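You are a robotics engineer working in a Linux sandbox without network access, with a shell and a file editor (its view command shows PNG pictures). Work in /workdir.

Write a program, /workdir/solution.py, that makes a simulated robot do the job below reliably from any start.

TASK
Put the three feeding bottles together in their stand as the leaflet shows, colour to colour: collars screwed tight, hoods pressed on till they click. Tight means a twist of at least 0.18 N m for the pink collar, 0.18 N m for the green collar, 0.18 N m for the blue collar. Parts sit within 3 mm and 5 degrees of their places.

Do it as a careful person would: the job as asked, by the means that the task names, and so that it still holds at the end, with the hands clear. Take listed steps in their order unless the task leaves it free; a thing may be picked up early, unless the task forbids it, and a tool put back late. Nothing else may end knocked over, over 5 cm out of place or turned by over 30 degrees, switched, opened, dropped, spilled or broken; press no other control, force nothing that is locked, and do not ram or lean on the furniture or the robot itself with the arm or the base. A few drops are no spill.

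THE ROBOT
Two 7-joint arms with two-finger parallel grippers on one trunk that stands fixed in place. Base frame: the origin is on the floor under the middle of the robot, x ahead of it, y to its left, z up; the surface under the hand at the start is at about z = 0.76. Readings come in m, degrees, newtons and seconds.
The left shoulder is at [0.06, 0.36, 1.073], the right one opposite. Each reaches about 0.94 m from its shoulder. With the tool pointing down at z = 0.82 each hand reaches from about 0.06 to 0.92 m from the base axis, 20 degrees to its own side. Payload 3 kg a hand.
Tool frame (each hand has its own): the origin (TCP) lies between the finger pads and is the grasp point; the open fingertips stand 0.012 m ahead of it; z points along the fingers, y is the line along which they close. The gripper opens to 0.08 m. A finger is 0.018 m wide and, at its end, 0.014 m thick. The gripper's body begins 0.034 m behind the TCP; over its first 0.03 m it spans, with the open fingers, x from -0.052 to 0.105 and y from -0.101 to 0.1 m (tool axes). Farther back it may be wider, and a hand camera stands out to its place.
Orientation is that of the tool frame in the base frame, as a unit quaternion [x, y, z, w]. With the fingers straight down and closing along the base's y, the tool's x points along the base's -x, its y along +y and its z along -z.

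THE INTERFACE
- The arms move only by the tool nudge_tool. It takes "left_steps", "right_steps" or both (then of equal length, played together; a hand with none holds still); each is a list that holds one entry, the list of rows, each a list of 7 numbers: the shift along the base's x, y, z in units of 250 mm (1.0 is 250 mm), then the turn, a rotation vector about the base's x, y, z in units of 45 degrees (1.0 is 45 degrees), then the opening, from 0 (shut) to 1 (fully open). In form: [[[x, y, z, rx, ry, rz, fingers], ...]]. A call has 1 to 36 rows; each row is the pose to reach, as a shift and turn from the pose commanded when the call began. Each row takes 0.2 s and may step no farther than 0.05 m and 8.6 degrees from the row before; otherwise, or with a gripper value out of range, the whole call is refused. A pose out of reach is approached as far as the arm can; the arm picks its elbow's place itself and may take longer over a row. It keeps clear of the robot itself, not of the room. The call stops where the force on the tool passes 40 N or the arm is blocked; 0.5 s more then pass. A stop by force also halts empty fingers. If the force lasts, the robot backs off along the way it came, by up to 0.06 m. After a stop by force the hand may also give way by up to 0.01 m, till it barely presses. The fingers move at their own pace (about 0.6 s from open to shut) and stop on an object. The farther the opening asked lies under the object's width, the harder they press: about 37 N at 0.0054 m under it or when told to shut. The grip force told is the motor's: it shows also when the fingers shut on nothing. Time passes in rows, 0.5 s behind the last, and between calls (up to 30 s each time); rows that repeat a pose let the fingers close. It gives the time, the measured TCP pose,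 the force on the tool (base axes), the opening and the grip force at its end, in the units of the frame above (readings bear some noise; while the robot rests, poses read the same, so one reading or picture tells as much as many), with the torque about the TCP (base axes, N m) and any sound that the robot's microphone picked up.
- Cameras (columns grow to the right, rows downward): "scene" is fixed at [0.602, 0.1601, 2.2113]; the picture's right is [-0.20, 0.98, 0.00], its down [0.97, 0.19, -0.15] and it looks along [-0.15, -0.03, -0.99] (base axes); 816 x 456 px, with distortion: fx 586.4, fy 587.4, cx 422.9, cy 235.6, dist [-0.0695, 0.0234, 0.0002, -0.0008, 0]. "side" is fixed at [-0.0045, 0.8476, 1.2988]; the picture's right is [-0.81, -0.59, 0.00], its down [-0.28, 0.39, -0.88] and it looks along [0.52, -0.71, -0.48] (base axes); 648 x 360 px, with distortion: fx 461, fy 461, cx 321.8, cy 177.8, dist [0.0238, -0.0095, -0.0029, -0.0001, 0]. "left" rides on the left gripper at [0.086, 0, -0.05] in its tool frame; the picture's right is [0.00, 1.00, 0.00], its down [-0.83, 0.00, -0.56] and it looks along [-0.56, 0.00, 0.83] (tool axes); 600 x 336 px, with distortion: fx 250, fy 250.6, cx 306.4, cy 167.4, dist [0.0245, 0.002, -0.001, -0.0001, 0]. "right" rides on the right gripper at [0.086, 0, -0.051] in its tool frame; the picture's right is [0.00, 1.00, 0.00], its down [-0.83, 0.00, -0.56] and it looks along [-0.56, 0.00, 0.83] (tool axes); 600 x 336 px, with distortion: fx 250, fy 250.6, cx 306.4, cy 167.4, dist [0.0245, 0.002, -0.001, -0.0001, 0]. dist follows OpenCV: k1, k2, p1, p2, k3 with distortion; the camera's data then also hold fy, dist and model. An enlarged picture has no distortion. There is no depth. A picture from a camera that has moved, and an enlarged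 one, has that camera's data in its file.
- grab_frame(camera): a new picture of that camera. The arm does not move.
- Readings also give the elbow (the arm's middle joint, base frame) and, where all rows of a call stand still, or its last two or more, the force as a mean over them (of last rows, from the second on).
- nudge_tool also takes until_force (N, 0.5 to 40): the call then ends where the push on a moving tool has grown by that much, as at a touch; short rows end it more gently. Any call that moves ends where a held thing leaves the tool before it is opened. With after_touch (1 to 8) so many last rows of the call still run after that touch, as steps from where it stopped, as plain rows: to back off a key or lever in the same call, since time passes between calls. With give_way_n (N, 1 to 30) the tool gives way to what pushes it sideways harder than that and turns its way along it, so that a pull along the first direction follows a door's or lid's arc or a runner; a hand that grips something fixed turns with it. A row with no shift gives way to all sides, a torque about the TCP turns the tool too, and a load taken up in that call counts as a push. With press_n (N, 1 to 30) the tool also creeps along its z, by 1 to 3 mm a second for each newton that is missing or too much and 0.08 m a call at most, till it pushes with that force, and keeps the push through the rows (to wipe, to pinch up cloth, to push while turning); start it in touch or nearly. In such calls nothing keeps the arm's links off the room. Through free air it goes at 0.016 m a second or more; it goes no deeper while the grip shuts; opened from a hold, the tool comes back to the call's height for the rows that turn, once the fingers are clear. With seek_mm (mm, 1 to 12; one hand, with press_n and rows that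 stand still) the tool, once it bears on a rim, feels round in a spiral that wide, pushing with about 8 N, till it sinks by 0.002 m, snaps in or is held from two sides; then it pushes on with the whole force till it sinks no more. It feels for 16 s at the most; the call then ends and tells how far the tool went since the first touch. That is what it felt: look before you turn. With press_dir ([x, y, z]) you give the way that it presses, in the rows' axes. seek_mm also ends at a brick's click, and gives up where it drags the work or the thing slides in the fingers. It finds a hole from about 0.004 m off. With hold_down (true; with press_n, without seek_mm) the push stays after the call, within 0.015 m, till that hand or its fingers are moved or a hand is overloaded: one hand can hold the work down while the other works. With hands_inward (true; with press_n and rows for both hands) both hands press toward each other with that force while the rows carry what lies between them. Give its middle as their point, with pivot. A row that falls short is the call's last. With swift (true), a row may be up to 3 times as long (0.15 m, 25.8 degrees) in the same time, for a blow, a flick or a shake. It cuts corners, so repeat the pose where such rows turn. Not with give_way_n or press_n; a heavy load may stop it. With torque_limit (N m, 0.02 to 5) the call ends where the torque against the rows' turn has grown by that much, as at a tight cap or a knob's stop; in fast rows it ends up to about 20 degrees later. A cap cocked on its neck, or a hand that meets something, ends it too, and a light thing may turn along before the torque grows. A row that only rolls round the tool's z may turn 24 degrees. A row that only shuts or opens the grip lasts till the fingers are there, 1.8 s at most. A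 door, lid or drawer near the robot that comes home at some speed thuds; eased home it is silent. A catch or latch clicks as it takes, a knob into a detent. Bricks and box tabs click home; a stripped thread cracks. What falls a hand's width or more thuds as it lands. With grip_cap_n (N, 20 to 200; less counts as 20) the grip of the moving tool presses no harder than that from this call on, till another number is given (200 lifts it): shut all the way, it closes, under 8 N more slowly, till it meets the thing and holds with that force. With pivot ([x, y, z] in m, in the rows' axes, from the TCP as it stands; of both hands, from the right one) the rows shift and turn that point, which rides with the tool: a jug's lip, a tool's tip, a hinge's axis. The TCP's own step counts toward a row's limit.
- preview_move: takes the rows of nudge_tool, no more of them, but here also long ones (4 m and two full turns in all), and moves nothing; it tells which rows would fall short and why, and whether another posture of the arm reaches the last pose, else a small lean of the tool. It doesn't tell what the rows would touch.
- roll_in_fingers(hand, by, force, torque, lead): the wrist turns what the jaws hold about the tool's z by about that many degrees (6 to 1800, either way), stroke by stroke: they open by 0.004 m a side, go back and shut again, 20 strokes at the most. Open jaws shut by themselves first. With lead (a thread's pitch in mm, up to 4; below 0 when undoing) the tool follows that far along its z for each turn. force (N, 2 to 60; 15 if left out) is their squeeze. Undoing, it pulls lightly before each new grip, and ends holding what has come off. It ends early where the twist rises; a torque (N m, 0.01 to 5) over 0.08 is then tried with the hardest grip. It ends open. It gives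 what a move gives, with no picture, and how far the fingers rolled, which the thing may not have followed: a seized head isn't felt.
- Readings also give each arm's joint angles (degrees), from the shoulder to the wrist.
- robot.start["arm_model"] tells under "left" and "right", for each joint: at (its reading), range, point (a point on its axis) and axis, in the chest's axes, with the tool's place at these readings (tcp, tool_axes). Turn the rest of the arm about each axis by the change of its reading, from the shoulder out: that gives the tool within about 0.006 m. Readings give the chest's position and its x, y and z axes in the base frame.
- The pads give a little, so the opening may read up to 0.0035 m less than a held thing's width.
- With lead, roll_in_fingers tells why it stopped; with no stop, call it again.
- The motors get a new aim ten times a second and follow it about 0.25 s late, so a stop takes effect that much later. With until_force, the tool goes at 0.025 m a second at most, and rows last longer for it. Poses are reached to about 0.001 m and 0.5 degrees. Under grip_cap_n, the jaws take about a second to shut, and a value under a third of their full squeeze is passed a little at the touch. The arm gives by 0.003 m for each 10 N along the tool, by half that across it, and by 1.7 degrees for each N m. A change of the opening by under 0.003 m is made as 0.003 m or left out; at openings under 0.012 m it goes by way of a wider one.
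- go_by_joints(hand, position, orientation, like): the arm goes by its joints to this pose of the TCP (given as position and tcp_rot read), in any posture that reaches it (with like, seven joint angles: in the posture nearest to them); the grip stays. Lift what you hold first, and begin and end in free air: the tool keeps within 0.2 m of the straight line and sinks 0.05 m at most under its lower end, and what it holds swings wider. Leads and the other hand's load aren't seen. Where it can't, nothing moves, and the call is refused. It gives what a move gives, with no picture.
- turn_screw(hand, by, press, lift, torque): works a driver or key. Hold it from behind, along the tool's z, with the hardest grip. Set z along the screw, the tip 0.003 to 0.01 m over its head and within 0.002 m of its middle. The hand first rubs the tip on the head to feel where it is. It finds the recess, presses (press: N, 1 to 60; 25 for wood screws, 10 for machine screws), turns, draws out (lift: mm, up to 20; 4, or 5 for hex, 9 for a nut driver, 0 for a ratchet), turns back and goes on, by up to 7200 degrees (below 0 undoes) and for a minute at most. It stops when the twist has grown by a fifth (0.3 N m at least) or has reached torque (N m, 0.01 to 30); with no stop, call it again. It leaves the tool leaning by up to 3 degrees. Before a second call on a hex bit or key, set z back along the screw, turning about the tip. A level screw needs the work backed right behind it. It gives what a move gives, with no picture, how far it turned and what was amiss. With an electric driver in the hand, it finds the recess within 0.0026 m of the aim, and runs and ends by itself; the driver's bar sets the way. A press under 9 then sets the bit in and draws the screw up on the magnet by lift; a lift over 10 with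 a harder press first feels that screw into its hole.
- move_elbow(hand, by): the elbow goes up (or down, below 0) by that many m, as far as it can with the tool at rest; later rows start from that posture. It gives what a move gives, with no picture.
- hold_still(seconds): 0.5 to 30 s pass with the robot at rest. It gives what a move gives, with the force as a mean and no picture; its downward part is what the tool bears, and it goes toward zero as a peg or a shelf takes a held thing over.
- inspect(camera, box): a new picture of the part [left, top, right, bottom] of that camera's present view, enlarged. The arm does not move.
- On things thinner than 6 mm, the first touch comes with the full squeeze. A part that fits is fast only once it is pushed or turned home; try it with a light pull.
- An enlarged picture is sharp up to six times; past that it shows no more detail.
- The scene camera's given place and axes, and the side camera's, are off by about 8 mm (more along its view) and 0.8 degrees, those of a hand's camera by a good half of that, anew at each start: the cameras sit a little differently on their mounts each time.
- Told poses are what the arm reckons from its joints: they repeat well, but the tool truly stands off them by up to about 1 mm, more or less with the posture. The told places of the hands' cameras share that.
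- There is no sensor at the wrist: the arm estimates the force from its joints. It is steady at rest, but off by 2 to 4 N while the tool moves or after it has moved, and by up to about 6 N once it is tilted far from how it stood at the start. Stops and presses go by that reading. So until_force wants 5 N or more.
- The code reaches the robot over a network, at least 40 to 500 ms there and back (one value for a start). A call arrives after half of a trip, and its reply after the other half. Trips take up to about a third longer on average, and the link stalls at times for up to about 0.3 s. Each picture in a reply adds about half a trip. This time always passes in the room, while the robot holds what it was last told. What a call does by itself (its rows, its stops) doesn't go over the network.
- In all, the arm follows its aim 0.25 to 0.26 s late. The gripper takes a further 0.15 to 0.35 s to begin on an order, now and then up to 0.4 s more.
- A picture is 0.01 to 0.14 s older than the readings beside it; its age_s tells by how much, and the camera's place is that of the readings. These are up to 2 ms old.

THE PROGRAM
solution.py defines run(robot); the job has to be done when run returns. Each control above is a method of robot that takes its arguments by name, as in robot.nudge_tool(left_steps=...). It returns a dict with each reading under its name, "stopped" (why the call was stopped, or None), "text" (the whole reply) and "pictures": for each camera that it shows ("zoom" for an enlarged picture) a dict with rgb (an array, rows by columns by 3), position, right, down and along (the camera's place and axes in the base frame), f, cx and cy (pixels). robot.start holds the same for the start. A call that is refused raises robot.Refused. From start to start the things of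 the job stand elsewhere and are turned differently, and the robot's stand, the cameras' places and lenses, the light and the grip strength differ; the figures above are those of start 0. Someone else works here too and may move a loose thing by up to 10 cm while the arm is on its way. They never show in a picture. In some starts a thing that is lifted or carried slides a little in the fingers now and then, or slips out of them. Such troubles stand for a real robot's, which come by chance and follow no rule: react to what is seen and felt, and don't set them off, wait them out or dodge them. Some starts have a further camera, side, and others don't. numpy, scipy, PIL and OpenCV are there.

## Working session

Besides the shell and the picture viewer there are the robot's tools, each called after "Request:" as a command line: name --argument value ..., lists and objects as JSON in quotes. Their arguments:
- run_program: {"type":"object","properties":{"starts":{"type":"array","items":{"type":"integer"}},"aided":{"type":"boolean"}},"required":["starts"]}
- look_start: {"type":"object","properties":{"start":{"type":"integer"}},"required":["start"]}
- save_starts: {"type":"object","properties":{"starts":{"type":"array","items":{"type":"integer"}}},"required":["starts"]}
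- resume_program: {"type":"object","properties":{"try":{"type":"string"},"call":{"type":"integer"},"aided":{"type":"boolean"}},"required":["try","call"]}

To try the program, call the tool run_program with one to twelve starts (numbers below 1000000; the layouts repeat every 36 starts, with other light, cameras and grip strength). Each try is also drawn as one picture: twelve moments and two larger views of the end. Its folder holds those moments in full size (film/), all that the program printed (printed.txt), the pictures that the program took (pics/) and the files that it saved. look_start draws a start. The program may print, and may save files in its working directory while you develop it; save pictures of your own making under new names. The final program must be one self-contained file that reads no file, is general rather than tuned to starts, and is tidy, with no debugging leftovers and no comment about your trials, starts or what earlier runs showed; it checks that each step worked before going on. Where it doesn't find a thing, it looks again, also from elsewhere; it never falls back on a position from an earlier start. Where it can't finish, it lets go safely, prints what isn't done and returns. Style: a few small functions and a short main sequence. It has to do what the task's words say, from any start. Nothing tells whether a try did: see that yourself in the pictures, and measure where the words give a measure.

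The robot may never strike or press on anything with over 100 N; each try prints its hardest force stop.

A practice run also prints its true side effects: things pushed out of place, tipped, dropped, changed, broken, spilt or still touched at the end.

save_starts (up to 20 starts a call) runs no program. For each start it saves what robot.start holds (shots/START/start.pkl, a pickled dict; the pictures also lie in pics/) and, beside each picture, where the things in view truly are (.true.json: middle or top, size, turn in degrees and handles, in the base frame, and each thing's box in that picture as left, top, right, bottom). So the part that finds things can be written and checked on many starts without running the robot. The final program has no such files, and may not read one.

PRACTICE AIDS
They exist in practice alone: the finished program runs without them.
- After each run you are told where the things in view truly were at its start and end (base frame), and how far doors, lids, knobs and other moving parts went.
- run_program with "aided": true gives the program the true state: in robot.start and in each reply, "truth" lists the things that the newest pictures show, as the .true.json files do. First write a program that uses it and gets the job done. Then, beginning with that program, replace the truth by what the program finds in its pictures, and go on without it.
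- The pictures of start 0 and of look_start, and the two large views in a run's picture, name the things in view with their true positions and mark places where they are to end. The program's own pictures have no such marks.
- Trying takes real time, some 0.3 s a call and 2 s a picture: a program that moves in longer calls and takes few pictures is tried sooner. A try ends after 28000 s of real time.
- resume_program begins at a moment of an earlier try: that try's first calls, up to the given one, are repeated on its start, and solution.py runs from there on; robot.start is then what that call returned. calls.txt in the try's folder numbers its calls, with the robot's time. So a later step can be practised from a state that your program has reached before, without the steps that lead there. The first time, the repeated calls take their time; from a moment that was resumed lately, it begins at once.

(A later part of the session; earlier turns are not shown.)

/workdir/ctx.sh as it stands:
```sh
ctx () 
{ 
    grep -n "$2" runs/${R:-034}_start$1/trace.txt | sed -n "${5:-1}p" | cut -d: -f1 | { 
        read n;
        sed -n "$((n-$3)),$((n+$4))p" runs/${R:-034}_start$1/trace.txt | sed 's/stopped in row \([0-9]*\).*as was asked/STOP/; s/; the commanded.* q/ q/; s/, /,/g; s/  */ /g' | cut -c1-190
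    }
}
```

Request:
run_program --starts '[96,97,98,99,100,101,102,103,104,105,106,107]'

```text
start 96: the program ran to its end; ended at 1208 s after 723 calls; force stops 1, the hardest at 40 N; side effects: none; picture: runs/041_start96/film.png
truly, at the start (base frame, m): bottle stand middle [0.434, 0.136, 0.776], turned -91.0 degrees; pink feeding bottle middle [0.495, 0.362, 0.817], turned 110.0 degrees; vent tube middle [0.578, 0.592, 0.771], turned -127.0 degrees; teat middle [0.273, -0.017, 0.782], turned 95.0 degrees; green feeding bottle middle [0.682, 0.429, 0.817], turned -154.0 degrees; vent tube middle [0.316, 0.278, 0.771], turned -95.0 degrees; teat middle [0.322, 0.207, 0.782], turned -70.0 degrees; blue feeding bottle middle [0.351, 0.373, 0.817], turned -113.0 degrees; vent tube middle [0.334, 0.547, 0.775], turned 54.0 degrees; teat middle [0.522, 0.266, 0.782], turned 20.0 degrees; pink collar middle [0.509, -0.18, 0.769], turned 79.0 degrees; pink hood middle [0.527, 0.027, 0.785], turned -93.0 degrees; green collar middle [0.269, 0.09, 0.769], turned -26.0 degrees; green hood middle [0.31, -0.21, 0.785], turned -46.0 degrees; blue collar middle [0.374, -0.085, 0.769], turned -53.0 degrees; blue hood middle [0.533, -0.31, 0.785], turned -131.0 degrees
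truly, at the end (base frame, m): bottle stand middle [0.434, 0.137, 0.776], turned -91.0 degrees; pink feeding bottle middle [0.435, 0.223, 0.827], turned 93.0 degrees; vent tube middle [0.433, 0.05, 0.836], turned -65.0 degrees; teat middle [0.434, 0.223, 0.904], turned 133.0 degrees; green feeding bottle middle [0.434, 0.136, 0.827], turned 177.0 degrees; vent tube middle [0.435, 0.223, 0.836], turned 22.0 degrees; teat middle [0.433, 0.051, 0.904], turned -92.0 degrees; blue feeding bottle middle [0.433, 0.051, 0.827], turned -155.0 degrees; vent tube middle [0.434, 0.135, 0.836], turned -92.0 degrees; teat middle [0.434, 0.136, 0.904], turned -2.0 degrees; pink collar middle [0.435, 0.223, 0.883], turned -167.0 degrees; pink hood middle [0.435, 0.223, 0.91], turned -119.0 degrees; green collar middle [0.434, 0.136, 0.883], turned 27.0 degrees; green hood middle [0.434, 0.136, 0.91], turned -30.0 degrees; blue collar middle [0.433, 0.051, 0.883], turned 36.0 degrees; blue hood middle [0.433, 0.051, 0.91], turned -84.0 degrees
Trouble: the green bottle slipped out of the fingers.
Trouble: the tube slipped out of the fingers.
Trouble: no hand can get at the teat.
Trouble: no hand can get at the teat.
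The blue collar is tight at 0.54 N m.
The green collar is tight at 0.46 N m.
The pink collar is tight at 0.53 N m.
real 2185 sim 1208.2

start 97: the program ran to its end; ended at 2369 s after 955 calls; force stops 0; side effects: none; picture: runs/041_start97/film.png
truly, at the start (base frame, m): bottle stand middle [0.466, 0.083, 0.776], turned -102.0 degrees; pink feeding bottle middle [0.501, 0.296, 0.817], turned -135.0 degrees; vent tube middle [0.37, 0.449, 0.779], turned -82.0 degrees; teat middle [0.476, -0.215, 0.782], turned -70.0 degrees; green feeding bottle middle [0.301, 0.322, 0.817], turned 98.0 degrees; vent tube middle [0.434, 0.557, 0.771], turned 96.0 degrees; teat middle [0.337, 0.025, 0.782], turned -109.0 degrees; blue feeding bottle middle [0.289, 0.192, 0.817], turned -99.0 degrees; vent tube middle [0.598, 0.439, 0.771], turned 62.0 degrees; teat middle [0.379, -0.092, 0.782], turned 166.0 degrees; pink collar middle [0.572, -0.259, 0.769], turned -171.0 degrees; pink hood middle [0.302, -0.112, 0.785], turned 176.0 degrees; green collar middle [0.286, -0.36, 0.769], turned -9.0 degrees; green hood middle [0.486, -0.338, 0.785], turned -15.0 degrees; blue collar middle [0.335, 0.105, 0.769], turned 96.0 degrees; blue hood middle [0.352, -0.259, 0.785], turned -148.0 degrees
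truly, at the end (base frame, m): bottle stand middle [0.466, 0.083, 0.776], turned -102.0 degrees; pink feeding bottle middle [0.484, 0.167, 0.827], turned -154.0 degrees; vent tube middle [0.489, 0.313, 0.779], turned -83.0 degrees; teat middle [0.476, -0.215, 0.782], turned -70.0 degrees; green feeding bottle middle [0.467, 0.083, 0.827], turned 88.0 degrees; vent tube middle [0.448, 0.0, 0.836], turned -78.0 degrees; teat middle [0.337, 0.025, 0.782], turned -109.0 degrees; blue feeding bottle middle [0.448, 0.0, 0.827], turned -119.0 degrees; vent tube middle [0.467, 0.083, 0.836], turned -125.0 degrees; teat middle [0.379, -0.092, 0.782], turned 166.0 degrees; pink collar middle [0.572, -0.259, 0.769], turned -171.0 degrees; pink hood middle [0.302, -0.112, 0.785], turned 176.0 degrees; green collar middle [0.286, -0.36, 0.769], turned -9.0 degrees; green hood middle [0.486, -0.338, 0.785], turned -15.0 degrees; blue collar middle [0.335, 0.105, 0.769], turned 96.0 degrees; blue hood middle [0.352, -0.259, 0.785], turned -148.0 degrees
Trouble: something on the table has moved.
Trouble: something on the table has moved.
Trouble: there is no free way for the arm.
Trouble: there is no free way for the arm.
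Trouble: there is no free way for the arm.
Trouble: there is no free way for the arm.
Trouble: there is no free way for the arm.
Trouble: there is no free way for the arm.
Trouble: there is no free way for the arm.
Trouble: there is no free way for the arm.
Trouble: there is no free way for the arm.
Trouble: there is no free way for the arm.
Trouble: there is no free way for the arm.
Trouble: there is no free way for the arm.
Trouble: there is no free way for the arm.
Trouble: there is no free way for the arm.
Trouble: there is no free way for the arm.
Trouble: there is no free way for the arm.
Trouble: there is no free way for the arm.
Trouble: there is no free way for the arm.
Trouble: there is no free way for the arm.
Trouble: there is no free way for the arm.
Trouble: there is no free way for the arm.
Trouble: there is no free way for the arm.
Trouble: there is no free way for the arm.
Trouble: there is no free way for the arm.
Trouble: there is no free way for the arm.
Trouble: there is no free way for the arm.
Trouble: there is no free way for the arm.
Trouble: there is no free way for the arm.
Not done: the pink bottle lacks its vent tube and all that comes after.
Not done: the green bottle lacks its teat and all that comes after.
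Not done: the blue bottle lacks its teat and all that comes after.
real 4689 sim 2368.9

start 98: the program ran to its end; ended at 1183 s after 708 calls; force stops 1, the hardest at 40 N; side effects: none; picture: runs/041_start98/film.png
truly, at the start (base frame, m): bottle stand middle [0.637, 0.171, 0.776], turned -99.0 degrees; pink feeding bottle middle [0.57, 0.601, 0.817], turned 46.0 degrees; vent tube middle [0.784, 0.418, 0.771], turned -75.0 degrees; teat middle [0.483, 0.03, 0.782], turned 18.0 degrees; green feeding bottle middle [0.47, 0.593, 0.817], turned -11.0 degrees; vent tube middle [0.441, 0.253, 0.771], turned 106.0 degrees; teat middle [0.409, 0.153, 0.782], turned -179.0 degrees; blue feeding bottle middle [0.486, 0.142, 0.817], turned 92.0 degrees; vent tube middle [0.448, 0.349, 0.771], turned -156.0 degrees; teat middle [0.774, -0.146, 0.782], turned -116.0 degrees; pink collar middle [0.571, -0.032, 0.769], turned 17.0 degrees; pink hood middle [0.663, -0.057, 0.785], turned -1.0 degrees; green collar middle [0.6, -0.261, 0.769], turned -94.0 degrees; green hood middle [0.76, -0.257, 0.785], turned 160.0 degrees; blue collar middle [0.445, -0.121, 0.769], turned 60.0 degrees; blue hood middle [0.608, -0.145, 0.785], turned -113.0 degrees
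truly, at the end (base frame, m): bottle stand middle [0.638, 0.171, 0.776], turned -99.0 degrees; pink feeding bottle middle [0.651, 0.255, 0.827], turned -80.0 degrees; vent tube middle [0.651, 0.256, 0.836], turned 177.0 degrees; teat middle [0.639, 0.17, 0.904], turned 13.0 degrees; green feeding bottle middle [0.639, 0.171, 0.827], turned -59.0 degrees; vent tube middle [0.624, 0.086, 0.836], turned -72.0 degrees; teat middle [0.624, 0.086, 0.904], turned 157.0 degrees; blue feeding bottle middle [0.624, 0.086, 0.827], turned 84.0 degrees; vent tube middle [0.639, 0.17, 0.836], turned 32.0 degrees; teat middle [0.651, 0.256, 0.904], turned 90.0 degrees; pink collar middle [0.651, 0.255, 0.883], turned 21.0 degrees; pink hood middle [0.651, 0.255, 0.91], turned 74.0 degrees; green collar middle [0.639, 0.171, 0.883], turned 28.0 degrees; green hood middle [0.639, 0.171, 0.91], turned -152.0 degrees; blue collar middle [0.624, 0.086, 0.883], turned 145.0 degrees; blue hood middle [0.624, 0.086, 0.91], turned -99.0 degrees
Trouble: the tube does not stay put in the fingers.
Trouble: the teat is not seen where it was.
The blue collar is tight at 0.73 N m.
The green collar is tight at 0.38 N m.
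The pink collar is tight at 0.44 N m.
real 2153 sim 1183.0

start 99: the program ran to its end; ended at 1082 s after 652 calls; force stops 0; side effects: none; picture: runs/041_start99/film.png
truly, at the start (base frame, m): bottle stand middle [0.613, 0.174, 0.776], turned -91.0 degrees; pink feeding bottle middle [0.445, 0.16, 0.817], turned 15.0 degrees; vent tube middle [0.459, 0.39, 0.771], turned 35.0 degrees; teat middle [0.452, -0.087, 0.782], turned -84.0 degrees; green feeding bottle middle [0.611, 0.398, 0.817], turned -119.0 degrees; vent tube middle [0.503, 0.24, 0.771], turned 165.0 degrees; teat middle [0.68, -0.187, 0.782], turned 89.0 degrees; blue feeding bottle middle [0.626, 0.597, 0.817], turned 166.0 degrees; vent tube middle [0.797, 0.503, 0.771], turned -87.0 degrees; teat middle [0.443, 0.026, 0.782], turned -66.0 degrees; pink collar middle [0.513, -0.335, 0.769], turned 163.0 degrees; pink hood middle [0.808, -0.294, 0.785], turned 16.0 degrees; green collar middle [0.426, -0.237, 0.769], turned 3.0 degrees; green hood middle [0.561, -0.168, 0.785], turned -7.0 degrees; blue collar middle [0.612, -0.036, 0.769], turned 45.0 degrees; blue hood middle [0.615, -0.29, 0.785], turned 107.0 degrees
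truly, at the end (base frame, m): bottle stand middle [0.614, 0.174, 0.776], turned -91.0 degrees; pink feeding bottle middle [0.616, 0.259, 0.827], turned 34.0 degrees; vent tube middle [0.615, 0.259, 0.836], turned -44.0 degrees; teat middle [0.615, 0.173, 0.904], turned -86.0 degrees; green feeding bottle middle [0.615, 0.173, 0.827], turned -151.0 degrees; vent tube middle [0.613, 0.088, 0.836], turned -49.0 degrees; teat middle [0.616, 0.259, 0.904], turned -12.0 degrees; blue feeding bottle middle [0.613, 0.088, 0.827], turned 121.0 degrees; vent tube middle [0.616, 0.173, 0.836], turned -51.0 degrees; teat middle [0.614, 0.088, 0.904], turned -58.0 degrees; pink collar middle [0.616, 0.259, 0.883], turned 97.0 degrees; pink hood middle [0.616, 0.259, 0.91], turned 62.0 degrees; green collar middle [0.615, 0.173, 0.883], turned 105.0 degrees; green hood middle [0.615, 0.173, 0.91], turned 24.0 degrees; blue collar middle [0.613, 0.088, 0.883], turned 145.0 degrees; blue hood middle [0.613, 0.088, 0.91], turned 132.0 degrees
The blue collar is tight at 0.63 N m.
The green collar is tight at 0.51 N m.
The pink collar is tight at 0.54 N m.
real 1947 sim 1081.9

start 100: the program ran to its end; ended at 1158 s after 672 calls; force stops 3, the hardest at 40 N; side effects: none; picture: runs/041_start100/film.png
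truly, at the start (base frame, m): bottle stand middle [0.577, 0.119, 0.776], turned 88.0 degrees; pink feeding bottle middle [0.522, 0.368, 0.817], turned 92.0 degrees; vent tube middle [0.652, 0.417, 0.771], turned 89.0 degrees; teat middle [0.732, -0.195, 0.782], turned 93.0 degrees; green feeding bottle middle [0.635, 0.345, 0.817], turned -102.0 degrees; vent tube middle [0.469, 0.527, 0.771], turned -66.0 degrees; teat middle [0.427, 0.121, 0.782], turned -53.0 degrees; blue feeding bottle middle [0.433, 0.29, 0.817], turned -56.0 degrees; vent tube middle [0.643, 0.592, 0.771], turned -116.0 degrees; teat middle [0.566, -0.125, 0.782], turned -42.0 degrees; pink collar middle [0.453, 0.039, 0.769], turned -85.0 degrees; pink hood middle [0.463, -0.124, 0.785], turned -55.0 degrees; green collar middle [0.535, -0.272, 0.769], turned 47.0 degrees; green hood middle [0.649, -0.063, 0.785], turned -103.0 degrees; blue collar middle [0.683, -0.334, 0.769], turned 12.0 degrees; blue hood middle [0.809, -0.131, 0.785], turned 26.0 degrees
truly, at the end (base frame, m): bottle stand middle [0.577, 0.119, 0.776], turned 89.0 degrees; pink feeding bottle middle [0.575, 0.034, 0.827], turned 48.0 degrees; vent tube middle [0.577, 0.118, 0.836], turned 125.0 degrees; teat middle [0.575, 0.034, 0.904], turned 106.0 degrees; green feeding bottle middle [0.576, 0.118, 0.827], turned -143.0 degrees; vent tube middle [0.575, 0.034, 0.836], turned 144.0 degrees; teat middle [0.578, 0.204, 0.904], turned -15.0 degrees; blue feeding bottle middle [0.578, 0.204, 0.827], turned -33.0 degrees; vent tube middle [0.578, 0.204, 0.836], turned -2.0 degrees; teat middle [0.577, 0.118, 0.904], turned -26.0 degrees; pink collar middle [0.575, 0.034, 0.883], turned -8.0 degrees; pink hood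 middle [0.575, 0.034, 0.91], turned -50.0 degrees; green collar middle [0.576, 0.118, 0.883], turned -177.0 degrees; green hood middle [0.576, 0.118, 0.91], turned -120.0 degrees; blue collar middle [0.578, 0.204, 0.883], turned 157.0 degrees; blue hood middle [0.578, 0.204, 0.91], turned 68.0 degrees
The blue collar is tight at 0.45 N m.
Trouble: stopped in row 2 (left hand): the force on the tool passed its limit at 40 N (the readings are from after the stop); the commanded pose is now the measured one.
The green collar is tight at 0.57 N m.
The pink collar is tight at 0.54 N m.
real 2095 sim 1158.0

start 101: the program ran to its end; ended at 1433 s after 674 calls; force stops 1, the hardest at 40 N; side effects: none; picture: runs/041_start101/film.png
truly, at the start (base frame, m): bottle stand middle [0.528, 0.112, 0.776], turned -89.0 degrees; pink feeding bottle middle [0.4, 0.143, 0.817], turned 15.0 degrees; vent tube middle [0.771, 0.415, 0.771], turned 105.0 degrees; teat middle [0.583, -0.391, 0.782], turned 43.0 degrees; green feeding bottle middle [0.612, 0.296, 0.817], turned -119.0 degrees; vent tube middle [0.617, 0.232, 0.771], turned 36.0 degrees; teat middle [0.544, -0.258, 0.782], turned -139.0 degrees; blue feeding bottle middle [0.39, 0.249, 0.817], turned 6.0 degrees; vent tube middle [0.498, 0.334, 0.771], turned 63.0 degrees; teat middle [0.61, -0.082, 0.782], turned -162.0 degrees; pink collar middle [0.389, -0.109, 0.769], turned -84.0 degrees; pink hood middle [0.628, -0.252, 0.785], turned -61.0 degrees; green collar middle [0.585, -0.158, 0.769], turned -180.0 degrees; green hood middle [0.399, -0.22, 0.785], turned 118.0 degrees; blue collar middle [0.405, 0.048, 0.769], turned 142.0 degrees; blue hood middle [0.495, -0.155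, 0.785], turned 134.0 degrees
truly, at the end (base frame, m): bottle stand middle [0.528, 0.112, 0.776], turned -89.0 degrees; pink feeding bottle middle [0.527, 0.197, 0.827], turned -3.0 degrees; vent tube middle [0.527, 0.198, 0.836], turned -15.0 degrees; teat middle [0.529, 0.111, 0.904], turned 90.0 degrees; green feeding bottle middle [0.529, 0.112, 0.827], turned -145.0 degrees; vent tube middle [0.529, 0.111, 0.836], turned -96.0 degrees; teat middle [0.53, 0.026, 0.904], turned -121.0 degrees; blue feeding bottle middle [0.529, 0.026, 0.827], turned -19.0 degrees; vent tube middle [0.53, 0.026, 0.836], turned -160.0 degrees; teat middle [0.527, 0.198, 0.904], turned -140.0 degrees; pink collar middle [0.527, 0.197, 0.883], turned 14.0 degrees; pink hood middle [0.527, 0.197, 0.91], turned -31.0 degrees; green collar middle [0.529, 0.112, 0.883], turned -62.0 degrees; green hood middle [0.529, 0.112, 0.91], turned 145.0 degrees; blue collar middle [0.529, 0.026, 0.883], turned -101.0 degrees; blue hood middle [0.529, 0.026, 0.91], turned 176.0 degrees
Trouble: the blue collar is not seen where it was.
The blue collar is tight at 0.56 N m.
The green collar is tight at 0.52 N m.
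The pink collar is tight at 0.39 N m.
real 2305 sim 1432.1

start 102: the program ran to its end; ended at 1198 s after 668 calls; force stops 1, the hardest at 40 N; side effects: none; picture: runs/041_start102/film.png
truly, at the start (base frame, m): bottle stand middle [0.435, 0.1, 0.776], turned -90.0 degrees; pink feeding bottle middle [0.324, 0.322, 0.817], turned -91.0 degrees; vent tube middle [0.605, 0.365, 0.771], turned -58.0 degrees; teat middle [0.527, 0.139, 0.782], turned -107.0 degrees; green feeding bottle middle [0.289, 0.205, 0.817], turned 163.0 degrees; vent tube middle [0.599, 0.483, 0.771], turned 66.0 degrees; teat middle [0.465, -0.29, 0.782], turned -167.0 degrees; blue feeding bottle middle [0.484, 0.313, 0.817], turned 151.0 degrees; vent tube middle [0.415, 0.549, 0.771], turned -69.0 degrees; teat middle [0.288, 0.006, 0.782], turned -165.0 degrees; pink collar middle [0.46, -0.164, 0.769], turned 69.0 degrees; pink hood middle [0.29, -0.369, 0.785], turned -23.0 degrees; green collar middle [0.294, 0.11, 0.769], turned -13.0 degrees; green hood middle [0.303, -0.202, 0.785], turned 96.0 degrees; blue collar middle [0.3, -0.072, 0.769], turned 136.0 degrees; blue hood middle [0.575, -0.268, 0.785], turned 37.0 degrees
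truly, at the end (base frame, m): bottle stand middle [0.436, 0.099, 0.776], turned -90.0 degrees; pink feeding bottle middle [0.435, 0.183, 0.827], turned -111.0 degrees; vent tube middle [0.435, 0.183, 0.836], turned -146.0 degrees; teat middle [0.436, 0.098, 0.904], turned 166.0 degrees; green feeding bottle middle [0.436, 0.099, 0.827], turned 135.0 degrees; vent tube middle [0.435, 0.013, 0.836], turned -139.0 degrees; teat middle [0.435, 0.183, 0.904], turned -129.0 degrees; blue feeding bottle middle [0.436, 0.013, 0.827], turned 117.0 degrees; vent tube middle [0.435, 0.099, 0.836], turned -84.0 degrees; teat middle [0.435, 0.013, 0.904], turned -154.0 degrees; pink collar middle [0.435, 0.183, 0.883], turned -169.0 degrees; pink hood middle [0.435, 0.183, 0.91], turned 51.0 degrees; green collar middle [0.436, 0.099, 0.883], turned 50.0 degrees; green hood middle [0.436, 0.099, 0.91], turned 110.0 degrees; blue collar middle [0.436, 0.013, 0.883], turned -144.0 degrees; blue hood middle [0.436, 0.013, 0.91], turned 81.0 degrees
The blue collar is tight at 0.37 N m.
The green collar is tight at 0.46 N m.
The pink collar is tight at 0.52 N m.
real 2054 sim 1197.5

start 103: the program ran to its end; ended at 1325 s after 694 calls; force stops 0; side effects: none; picture: runs/041_start103/film.png
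truly, at the start (base frame, m): bottle stand middle [0.543, 0.088, 0.776], turned -89.0 degrees; pink feeding bottle middle [0.525, 0.561, 0.817], turned 103.0 degrees; vent tube middle [0.399, 0.335, 0.774], turned -110.0 degrees; teat middle [0.56, -0.267, 0.782], turned 75.0 degrees; green feeding bottle middle [0.575, 0.28, 0.817], turned 164.0 degrees; vent tube middle [0.483, 0.288, 0.771], turned -128.0 degrees; teat middle [0.675, -0.157, 0.782], turned -40.0 degrees; blue feeding bottle middle [0.4, 0.126, 0.817], turned 52.0 degrees; vent tube middle [0.725, 0.358, 0.771], turned 92.0 degrees; teat middle [0.425, 0.008, 0.782], turned -154.0 degrees; pink collar middle [0.552, -0.378, 0.769], turned -131.0 degrees; pink hood middle [0.428, -0.359, 0.785], turned -32.0 degrees; green collar middle [0.463, -0.111, 0.769], turned 158.0 degrees; green hood middle [0.549, -0.17, 0.785], turned 158.0 degrees; blue collar middle [0.452, -0.242, 0.769], turned -80.0 degrees; blue hood middle [0.639, -0.281, 0.785], turned 74.0 degrees
truly, at the end (base frame, m): bottle stand middle [0.543, 0.088, 0.776], turned -89.0 degrees; pink feeding bottle middle [0.541, 0.174, 0.827], turned 179.0 degrees; vent tube middle [0.544, 0.088, 0.836], turned -83.0 degrees; teat middle [0.544, 0.088, 0.904], turned 113.0 degrees; green feeding bottle middle [0.544, 0.088, 0.827], turned 132.0 degrees; vent tube middle [0.544, 0.001, 0.836], turned -51.0 degrees; teat middle [0.54, 0.173, 0.904], turned 97.0 degrees; blue feeding bottle middle [0.544, 0.002, 0.827], turned 40.0 degrees; vent tube middle [0.54, 0.173, 0.836], turned -19.0 degrees; teat middle [0.544, 0.001, 0.904], turned -165.0 degrees; pink collar middle [0.541, 0.174, 0.883], turned 125.0 degrees; pink hood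 middle [0.541, 0.174, 0.91], turned 42.0 degrees; green collar middle [0.544, 0.088, 0.883], turned -106.0 degrees; green hood middle [0.544, 0.088, 0.91], turned -165.0 degrees; blue collar middle [0.544, 0.002, 0.883], turned 28.0 degrees; blue hood middle [0.544, 0.002, 0.91], turned 105.0 degrees
Trouble: the tube has swung in the fingers.
The blue collar is tight at 0.74 N m.
The green collar is tight at 0.52 N m.
The pink collar is tight at 0.47 N m.
real 2232 sim 1324.0

start 104: the program ran to its end; ended at 1373 s after 736 calls; force stops 4, the hardest at 40 N; side effects: none; picture: runs/041_start104/film.png
truly, at the start (base frame, m): bottle stand middle [0.482, 0.151, 0.776], turned -88.0 degrees; pink feeding bottle middle [0.368, 0.328, 0.817], turned -131.0 degrees; vent tube middle [0.322, 0.189, 0.771], turned -109.0 degrees; teat middle [0.281, 0.269, 0.782], turned 175.0 degrees; green feeding bottle middle [0.492, 0.337, 0.817], turned -108.0 degrees; vent tube middle [0.41, 0.558, 0.775], turned -151.0 degrees; teat middle [0.365, 0.03, 0.782], turned -86.0 degrees; blue feeding bottle middle [0.268, 0.354, 0.817], turned 8.0 degrees; vent tube middle [0.447, 0.599, 0.775], turned -13.0 degrees; teat middle [0.559, -0.297, 0.782], turned -72.0 degrees; pink collar middle [0.29, 0.093, 0.769], turned -68.0 degrees; pink hood middle [0.391, -0.089, 0.785], turned -112.0 degrees; green collar middle [0.304, -0.193, 0.769], turned -136.0 degrees; green hood middle [0.605, -0.181, 0.785], turned -176.0 degrees; blue collar middle [0.422, -0.213, 0.769], turned 43.0 degrees; blue hood middle [0.348, -0.313, 0.785], turned 147.0 degrees
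truly, at the end (base frame, m): bottle stand middle [0.482, 0.151, 0.776], turned -88.0 degrees; pink feeding bottle middle [0.478, 0.236, 0.827], turned -148.0 degrees; vent tube middle [0.478, 0.237, 0.836], turned -135.0 degrees; green feeding bottle middle [0.482, 0.151, 0.827], turned -139.0 degrees; vent tube middle [0.486, 0.066, 0.836], turned 5.0 degrees; teat middle [0.481, 0.151, 0.904], turned -116.0 degrees; blue feeding bottle middle [0.485, 0.066, 0.827], turned 45.0 degrees; vent tube middle [0.482, 0.151, 0.836], turned -54.0 degrees; teat middle [0.485, 0.066, 0.904], turned -44.0 degrees; pink collar middle [0.478, 0.236, 0.883], turned -4.0 degrees; pink hood middle [0.478, 0.236, 0.91], turned -92.0 degrees; green collar middle [0.482, 0.151, 0.883], turned -40.0 degrees; green hood middle [0.482, 0.151, 0.91], turned -161.0 degrees; blue collar middle [0.485, 0.066, 0.883], turned 152.0 degrees; blue hood middle [0.485, 0.066, 0.91], turned -168.0 degrees; drying rack middle [0.376, 0.535, 0.78], turned -101.0 degrees
Trouble: the blue bottle slipped out of the fingers.
Trouble: the teat is not seen where it was.
The blue collar is tight at 0.74 N m.
The green collar is tight at 0.54 N m.
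The pink collar is tight at 0.46 N m.
real 2364 sim 1373.0

start 105: the program ran to its end; ended at 1402 s after 679 calls; force stops 0; side effects: none; picture: runs/041_start105/film.png
truly, at the start (base frame, m): bottle stand middle [0.523, 0.035, 0.776], turned -93.0 degrees; pink feeding bottle middle [0.583, 0.506, 0.817], turned 119.0 degrees; vent tube middle [0.618, 0.131, 0.771], turned -6.0 degrees; teat middle [0.398, 0.049, 0.782], turned 18.0 degrees; green feeding bottle middle [0.603, 0.28, 0.817], turned 139.0 degrees; vent tube middle [0.403, 0.226, 0.771], turned -96.0 degrees; teat middle [0.384, 0.149, 0.782], turned -146.0 degrees; blue feeding bottle middle [0.498, 0.254, 0.817], turned 125.0 degrees; vent tube middle [0.445, 0.518, 0.771], turned -56.0 degrees; teat middle [0.452, -0.169, 0.782], turned 100.0 degrees; pink collar middle [0.761, -0.297, 0.769], turned 153.0 degrees; pink hood middle [0.399, -0.069, 0.785], turned -106.0 degrees; green collar middle [0.428, -0.243, 0.769], turned -87.0 degrees; green hood middle [0.571, -0.313, 0.785], turned -6.0 degrees; blue collar middle [0.567, -0.217, 0.769], turned 63.0 degrees; blue hood middle [0.436, -0.419, 0.785], turned 36.0 degrees
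truly, at the end (base frame, m): bottle stand middle [0.524, 0.035, 0.776], turned -93.0 degrees; pink feeding bottle middle [0.527, 0.121, 0.827], turned 62.0 degrees; vent tube middle [0.523, 0.035, 0.836], turned -101.0 degrees; teat middle [0.52, -0.051, 0.904], turned -1.0 degrees; green feeding bottle middle [0.523, 0.035, 0.827], turned 109.0 degrees; vent tube middle [0.52, -0.051, 0.836], turned -71.0 degrees; teat middle [0.523, 0.036, 0.904], turned -150.0 degrees; blue feeding bottle middle [0.52, -0.051, 0.827], turned 104.0 degrees; vent tube middle [0.527, 0.121, 0.836], turned -38.0 degrees; teat middle [0.527, 0.121, 0.904], turned 89.0 degrees; pink collar middle [0.527, 0.121, 0.883], turned -92.0 degrees; pink hood middle [0.527, 0.121, 0.91], turned -121.0 degrees; green collar middle [0.523, 0.035, 0.883], turned 26.0 degrees; green hood middle [0.523, 0.035, 0.91], turned 41.0 degrees; blue collar middle [0.52, -0.051, 0.883], turned 178.0 degrees; blue hood middle [0.52, -0.051, 0.91], turned 76.0 degrees
The blue collar is tight at 0.77 N m.
The green collar is tight at 0.54 N m.
The pink collar is tight at 0.37 N m.
real 2407 sim 1401.5

start 106: the program ran to its end; ended at 990 s after 607 calls; force stops 0; side effects: none; picture: runs/041_start106/film.png
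truly, at the start (base frame, m): bottle stand middle [0.485, 0.15, 0.776], turned -90.0 degrees; pink feeding bottle middle [0.62, 0.508, 0.817], turned 179.0 degrees; vent tube middle [0.506, 0.319, 0.771], turned 94.0 degrees; teat middle [0.743, -0.174, 0.782], turned 134.0 degrees; green feeding bottle middle [0.544, 0.397, 0.817], turned 172.0 degrees; vent tube middle [0.453, 0.414, 0.771], turned -65.0 degrees; teat middle [0.57, 0.044, 0.782], turned -178.0 degrees; blue feeding bottle middle [0.333, 0.37, 0.817], turned 24.0 degrees; vent tube middle [0.513, 0.662, 0.771], turned 11.0 degrees; teat middle [0.332, 0.164, 0.782], turned -26.0 degrees; pink collar middle [0.443, -0.23, 0.769], turned 65.0 degrees; pink hood middle [0.652, -0.143, 0.785], turned 121.0 degrees; green collar middle [0.495, -0.057, 0.769], turned -134.0 degrees; green hood middle [0.323, -0.221, 0.785], turned 30.0 degrees; blue collar middle [0.302, -0.003, 0.769], turned 63.0 degrees; blue hood middle [0.531, -0.191, 0.785], turned 111.0 degrees
truly, at the end (base frame, m): bottle stand middle [0.485, 0.149, 0.776], turned -90.0 degrees; pink feeding bottle middle [0.484, 0.234, 0.827], turned 140.0 degrees; vent tube middle [0.485, 0.064, 0.836], turned -135.0 degrees; teat middle [0.485, 0.148, 0.904], turned 155.0 degrees; green feeding bottle middle [0.485, 0.148, 0.827], turned 121.0 degrees; vent tube middle [0.485, 0.148, 0.836], turned -97.0 degrees; teat middle [0.484, 0.234, 0.904], turned 145.0 degrees; blue feeding bottle middle [0.485, 0.064, 0.827], turned -15.0 degrees; vent tube middle [0.485, 0.234, 0.836], turned 33.0 degrees; teat middle [0.484, 0.063, 0.904], turned -42.0 degrees; pink collar middle [0.484, 0.234, 0.883], turned -94.0 degrees; pink hood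 middle [0.484, 0.234, 0.91], turned 152.0 degrees; green collar middle [0.485, 0.148, 0.883], turned -52.0 degrees; green hood middle [0.485, 0.148, 0.91], turned 58.0 degrees; blue collar middle [0.485, 0.064, 0.883], turned 102.0 degrees; blue hood middle [0.485, 0.064, 0.91], turned 141.0 degrees
The blue collar is tight at 0.54 N m.
The green collar is tight at 0.48 N m.
The pink collar is tight at 0.43 N m.
real 1793 sim 989.7

start 107: the program ran to its end; ended at 1063 s after 639 calls; force stops 0; side effects: none; picture: runs/041_start107/film.png
truly, at the start (base frame, m): bottle stand middle [0.429, 0.076, 0.776], turned -102.0 degrees; pink feeding bottle middle [0.694, 0.327, 0.817], turned 121.0 degrees; vent tube middle [0.625, 0.423, 0.771], turned -147.0 degrees; teat middle [0.32, -0.187, 0.782], turned 84.0 degrees; green feeding bottle middle [0.499, 0.276, 0.817], turned 140.0 degrees; vent tube middle [0.377, 0.387, 0.775], turned -10.0 degrees; teat middle [0.29, -0.03, 0.782], turned 122.0 degrees; blue feeding bottle middle [0.371, 0.272, 0.817], turned 107.0 degrees; vent tube middle [0.448, 0.412, 0.775], turned -142.0 degrees; teat middle [0.539, -0.105, 0.782], turned -74.0 degrees; pink collar middle [0.532, -0.207, 0.769], turned 148.0 degrees; pink hood middle [0.537, -0.324, 0.785], turned 160.0 degrees; green collar middle [0.465, -0.447, 0.769], turned 13.0 degrees; green hood middle [0.396, -0.157, 0.785], turned 99.0 degrees; blue collar middle [0.412, -0.263, 0.769], turned -166.0 degrees; blue hood middle [0.664, -0.296, 0.785], turned -83.0 degrees
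truly, at the end (base frame, m): bottle stand middle [0.43, 0.076, 0.776], turned -102.0 degrees; pink feeding bottle middle [0.448, 0.159, 0.827], turned 49.0 degrees; vent tube middle [0.413, -0.008, 0.836], turned -51.0 degrees; teat middle [0.447, 0.158, 0.904], turned 83.0 degrees; green feeding bottle middle [0.429, 0.075, 0.827], turned 125.0 degrees; vent tube middle [0.429, 0.075, 0.836], turned -102.0 degrees; teat middle [0.429, 0.076, 0.904], turned 108.0 degrees; blue feeding bottle middle [0.412, -0.008, 0.827], turned 90.0 degrees; vent tube middle [0.448, 0.159, 0.836], turned -56.0 degrees; teat middle [0.412, -0.009, 0.904], turned -51.0 degrees; pink collar middle [0.448, 0.159, 0.883], turned -106.0 degrees; pink hood middle [0.448, 0.159, 0.91], turned -157.0 degrees; green collar middle [0.429, 0.075, 0.883], turned 147.0 degrees; green hood middle [0.429, 0.075, 0.91], turned 113.0 degrees; blue collar middle [0.412, -0.008, 0.883], turned -34.0 degrees; blue hood middle [0.412, -0.008, 0.91], turned -50.0 degrees
The blue collar is tight at 0.68 N m.
The green collar is tight at 0.66 N m.
The pink collar is tight at 0.44 N m.
real 2020 sim 1062.5
```

```bash
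cd /workdir; grep -n "==\|!!" runs/041_start104/trace.txt | cut -c1-110 | grep -v "lower\|line_up" | sed -n 1,75p
```

```text
1:   0    0.0 == recover
65:  25   44.6 == make_room
66:  25   44.6 == add bottle blue
67:  25   44.6 == pick right blue bottle cost 2.3 open 0.062
86:  40   96.5 !! the blue bottle slipped out of the fingers
87:  40   96.5 == recover
142:  54  117.9 == add bottle blue
143:  54  117.9 == pick right blue bottle cost 0.6 open 0.062
157:  64  142.4 == lay_down right
193:  77  170.5 == pick right blue bottle cost 0.1 open 0.062
219:  96  201.4 == verify right blue
223:  98  202.7 == add bottle green
224:  98  202.7 == pick left green bottle cost 0.1 open 0.062
251: 118  240.1 == verify left green
255: 120  241.7 == add bottle pink
256: 120  241.7 == pick left pink bottle cost 0.9 open 0.062
282: 139  272.2 == verify left pink
286: 141  273.9 == add tube blue
287: 141  273.9 == pick left tube cost 2.7 open 0.054
317: 164  324.4 == verify left blue
321: 166  326.4 == add tube green
322: 166  326.4 == pick left tube cost 0.1 open 0.022
354: 176  350.4 == lay_down left
387: 188  376.7 == pick left tube cost 0.7 open 0.054
417: 211  419.6 == verify left green
421: 213  422.0 == add tube pink
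422: 213  422.0 == pick right tube cost 0.6 open 0.022
455: 224  444.9 == lay_down right
485: 233  462.0 == pick right tube cost 1.2 open 0.054
516: 257  505.9 == verify right pink
520: 259  508.4 == add teat blue
521: 259  508.4 == pick right teat cost 0.1 open 0.046
529: 264  518.7 !! the teat is not seen where it was
530: 264  518.7 == recover
567: 277  540.1 == add teat blue
568: 277  540.1 == pick right teat cost 0.1 open 0.046
598: 300  586.9 == verify right blue
602: 302  588.2 == add teat green
603: 302  588.2 == pick right teat cost 0.1 open 0.046
632: 324  624.8 == verify right green
636: 326  626.0 == add teat pink
637: 326  626.0 == pick right teat cost 0.2 open 0.046
666: 348  660.4 == verify right pink
670: 350  662.3 == add collar blue
671: 350  662.3 == pick right blue collar cost 1.8 open 0.066
700: 372  700.3 == add collar green
701: 372  700.3 == pick right green collar cost 2.5 open 0.066
732: 396  742.4 == add collar pink
733: 396  742.4 == pick right pink collar cost 1.5 open 0.066
761: 417  778.3 == run_down blue
803: 458  856.4 == run_down green
845: 499  934.6 == run_down pink
887: 540 1012.8 == tighten blue
888: 540 1012.8 == hold_bottle right cost 1.5 open 0.072 blue bottle
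918: 569 1071.1 == tighten green
919: 569 1071.1 == hold_bottle right cost 1.4 open 0.072 green bottle
957: 606 1144.0 == tighten pink
958: 606 1144.0 == hold_bottle right cost 1.5 open 0.072 pink bottle
996: 643 1219.3 == add hood blue
997: 643 1219.3 == pick right blue hood cost 0.8 open 0.070
1022: 662 1253.3 == snap right blue ring
1027: 666 1260.5 == verify right blue
1031: 668 1262.9 == add hood green
1032: 668 1262.9 == pick right green hood cost 0.1 open 0.070
1061: 690 1300.8 == snap right green ring
1066: 694 1308.2 == verify right green
1070: 696 1309.5 == add hood pink
1071: 696 1309.5 == pick right pink hood cost 0.1 open 0.070
1100: 718 1347.2 == snap right pink ring
1105: 722 1354.6 == verify right pink
1109: 724 1355.9 == recover
```

View /workdir/runs/041_start104/film.png

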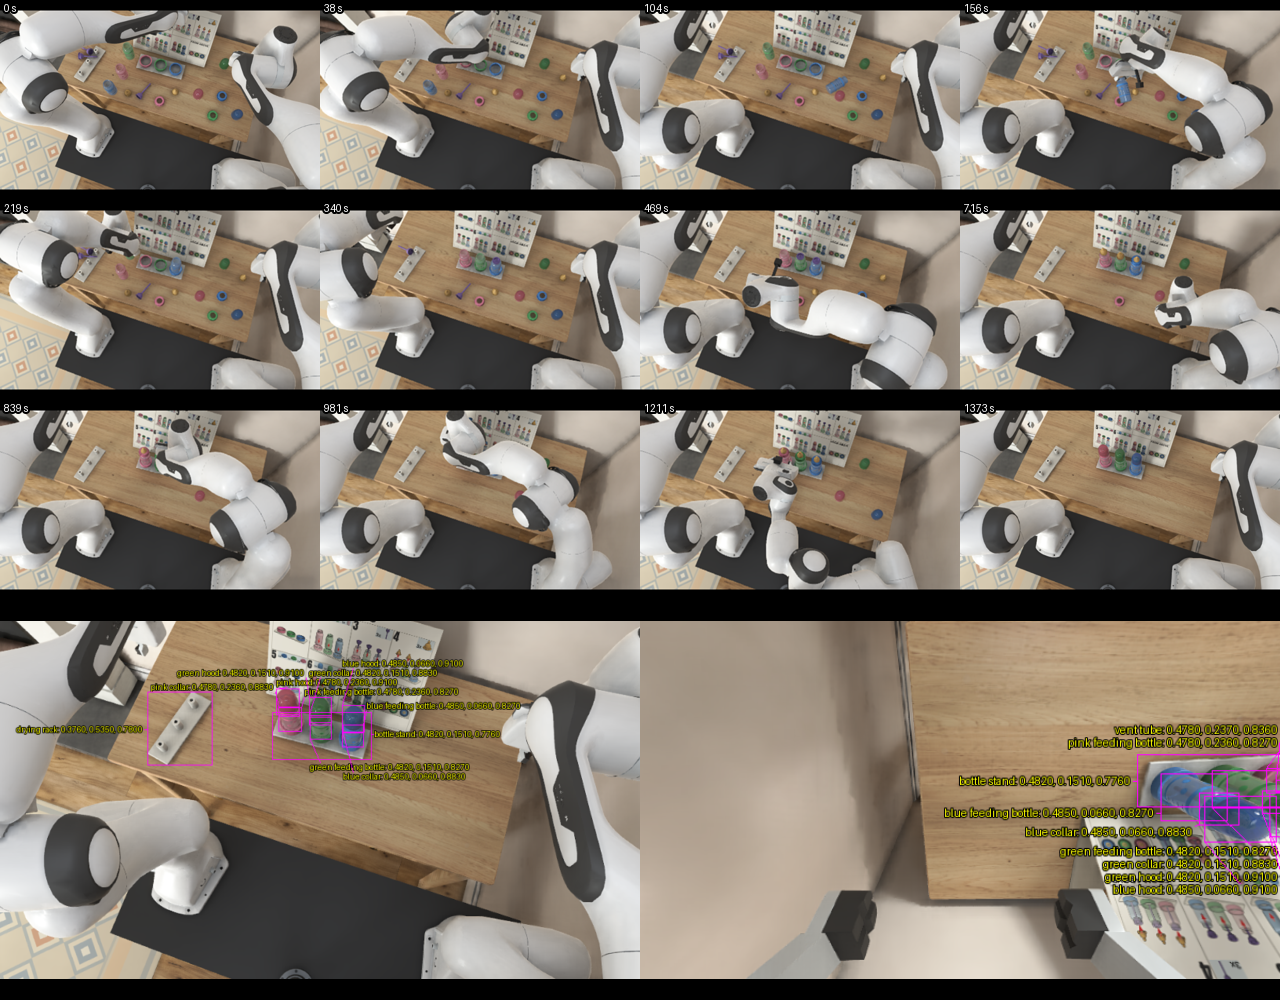

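```bash
cd /workdir; grep -n "look" runs/041_start104/trace.txt | tail -9 | cut -c1-80; . ./ctx.sh; R=041 ctx 97 "no free way" 32 14 | grep -v "seen_top\|revised" | cut -c1-175
```

```text
1076: 701 1317.4 look 117 right pick
1093: 715 1342.0 look 118 right confirm
1094: 716 1342.0 look 119 right line_up
1107: 724 1355.9 look 120 right verify
1112: 727 1361.9 look 121 left overview
1114: 729 1364.6 look 122 left overview
1116: 731 1366.9 look 123 right overview
1118: 733 1369.8 look 124 right overview
1120: 735 1373.0 look 125 right overview
 212 428.4 == lay_down left
 213 439.0 l go [0.3534,0.5009,0.8449] F [-0.9,1.1,0.2] Tz -0.08 w 0.0275 q [-25,-5,-2,166,64,24,48]
 214 439.0 look 55 left confirm
 214 439.0 !! something on the table has moved
 214 439.0 == recover
 215 440.6 l back_off [0.3535,0.5004,0.8854] F [0.7,1.7,-0.4] Tz -0.24 w 0.0275 q [-28,-16,-1,169,50,29,61]
 216 442.6 l rise [0.3528,0.5005,0.9851] F [0.0,0.7,-0.5] Tz -0.29 w 0.0275 q [-36,-36,2,167,33,49,79]
 216 442.6 == lay_down left
 217 453.8 l go [0.4802,0.2537,1.1993] F [-0.7,1.5,-1.2] Tz -0.07 w 0.0275 q [14,-30,-2,133,6,66,-30]
 218 457.8 l go [0.4017,-0.183,0.8456] F [-0.8,-0.6,-0.1] Tz -0.01 w 0.0275 q [69,31,-11,122,-4,6,-161]
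 219 457.8 look 56 left confirm
 219 457.8 !! something on the table has moved
 220 459.5 l back_off [0.401,-0.1833,0.8852] F [-0.4,0.4,-0.8] Tz -0.15 w 0.0275 q [70,25,-12,123,-5,10,-160]
 221 461.4 l rise [0.4014,-0.1828,0.9856] F [-1.6,2.4,-0.6] Tz -0.19 w 0.0275 q [72,14,-14,122,-6,22,-161]
 221 461.4 == lay_down left
 222 465.8 l rise [0.4013,-0.1832,1.0256] F [-0.8,0.6,-1.2] Tz -0.08 w 0.0275 q [71,10,-13,120,-7,27,-161]
 223 467.5 l go [0.4613,-0.1229,1.0252] F [-1.9,0.2,-1.6] Tz -0.14 w 0.0275 q [64,8,-14,124,-1,25,-173]
 224 469.7 l rise [0.4609,-0.1233,1.0654] F [-0.9,-0.9,-0.9] Tz -0.03 w 0.0275 q [64,5,-13,122,-2,31,-173]
 225 471.2 l go [0.4807,-0.0636,1.0657] F [-1.7,-0.8,0.5] Tz -0.03 w 0.0275 q [60,0,-15,128,0,30,-180]
 226 473.5 l rise [0.4804,-0.0631,1.0997] F [-0.3,-0.3,-0.5] Tz -0.29 w 0.0275 q [60,-3,-14,125,-1,34,-179]
 227 475.0 l go [0.4797,-0.0032,1.0997] F [-1.5,0.3,0.6] Tz 0.0 w 0.0275 q [62,-10,-21,133,-4,34,-182]
 228 477.4 l go [0.4804,0.0569,1.0997] F [-0.8,-0.6,0.0] Tz -0.03 w 0.0275 q [59,-18,-23,140,-5,34,-186]
 228 477.4 !! there is no free way for the arm
 228 477.4 == lay_down left
 229 481.9 l go [0.4799,0.1169,1.0999] F [-1.0,1.8,0.3] Tz 0.02 w 0.0275 q [55,-24,-26,145,-8,35,-190]
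 230 484.3 l go [0.48,0.1771,1.0997] F [-1.6,-0.2,0.3] Tz -0.07 w 0.0275 q [52,-31,-30,148,-10,37,-195]
 231 486.5 l go [0.4804,0.2165,1.1002] F [-1.3,0.3,-0.1] Tz -0.01 w 0.0275 q [49,-34,-32,150,-12,39,-199]
 232 488.6 l go [0.48,0.2501,1.0994] F [-2.2,-0.8,0.6] Tz 0.08 w 0.0275 q [52,-39,-40,151,-19,42,-198]
 232 488.6 !! there is no free way for the arm
 233 493.8 l park [0.3705,0.4996,1.1699] F [1.8,0.9,-1.1] Tz 0.01 w 0.0275 q [-21,-34,0,135,-4,88,-21]
 234 496.0 l go [0.5205,0.1987,1.17] F [0.5,1.1,-2.6] Tz -0.08 w 0.0275 q [17,-7,1,111,3,86,17]
 235 496.0 look 57 left overview
 236 498.6 l go [0.3696,0.5004,1.1693] F [0.9,0.9,-0.5] Tz 0.03 w 0.0275 q [-22,-34,0,135,-4,88,-22]
 237 498.6 look 58 left overview
 238 501.5 r go [0.5193,-0.2005,1.1703] F [0.5,0.6,-2.8] Tz -0.18 w 0.0542 q [17,-7,1,111,3,86,17]
 239 501.5 look 59 right overview
 240 504.4 r go [0.361,-0.0202,1.1702] F [-0.4,-0.7,-3.2] Tz -0.15 w 0.0542 q [44,-15,2,119,8,83,43]
```

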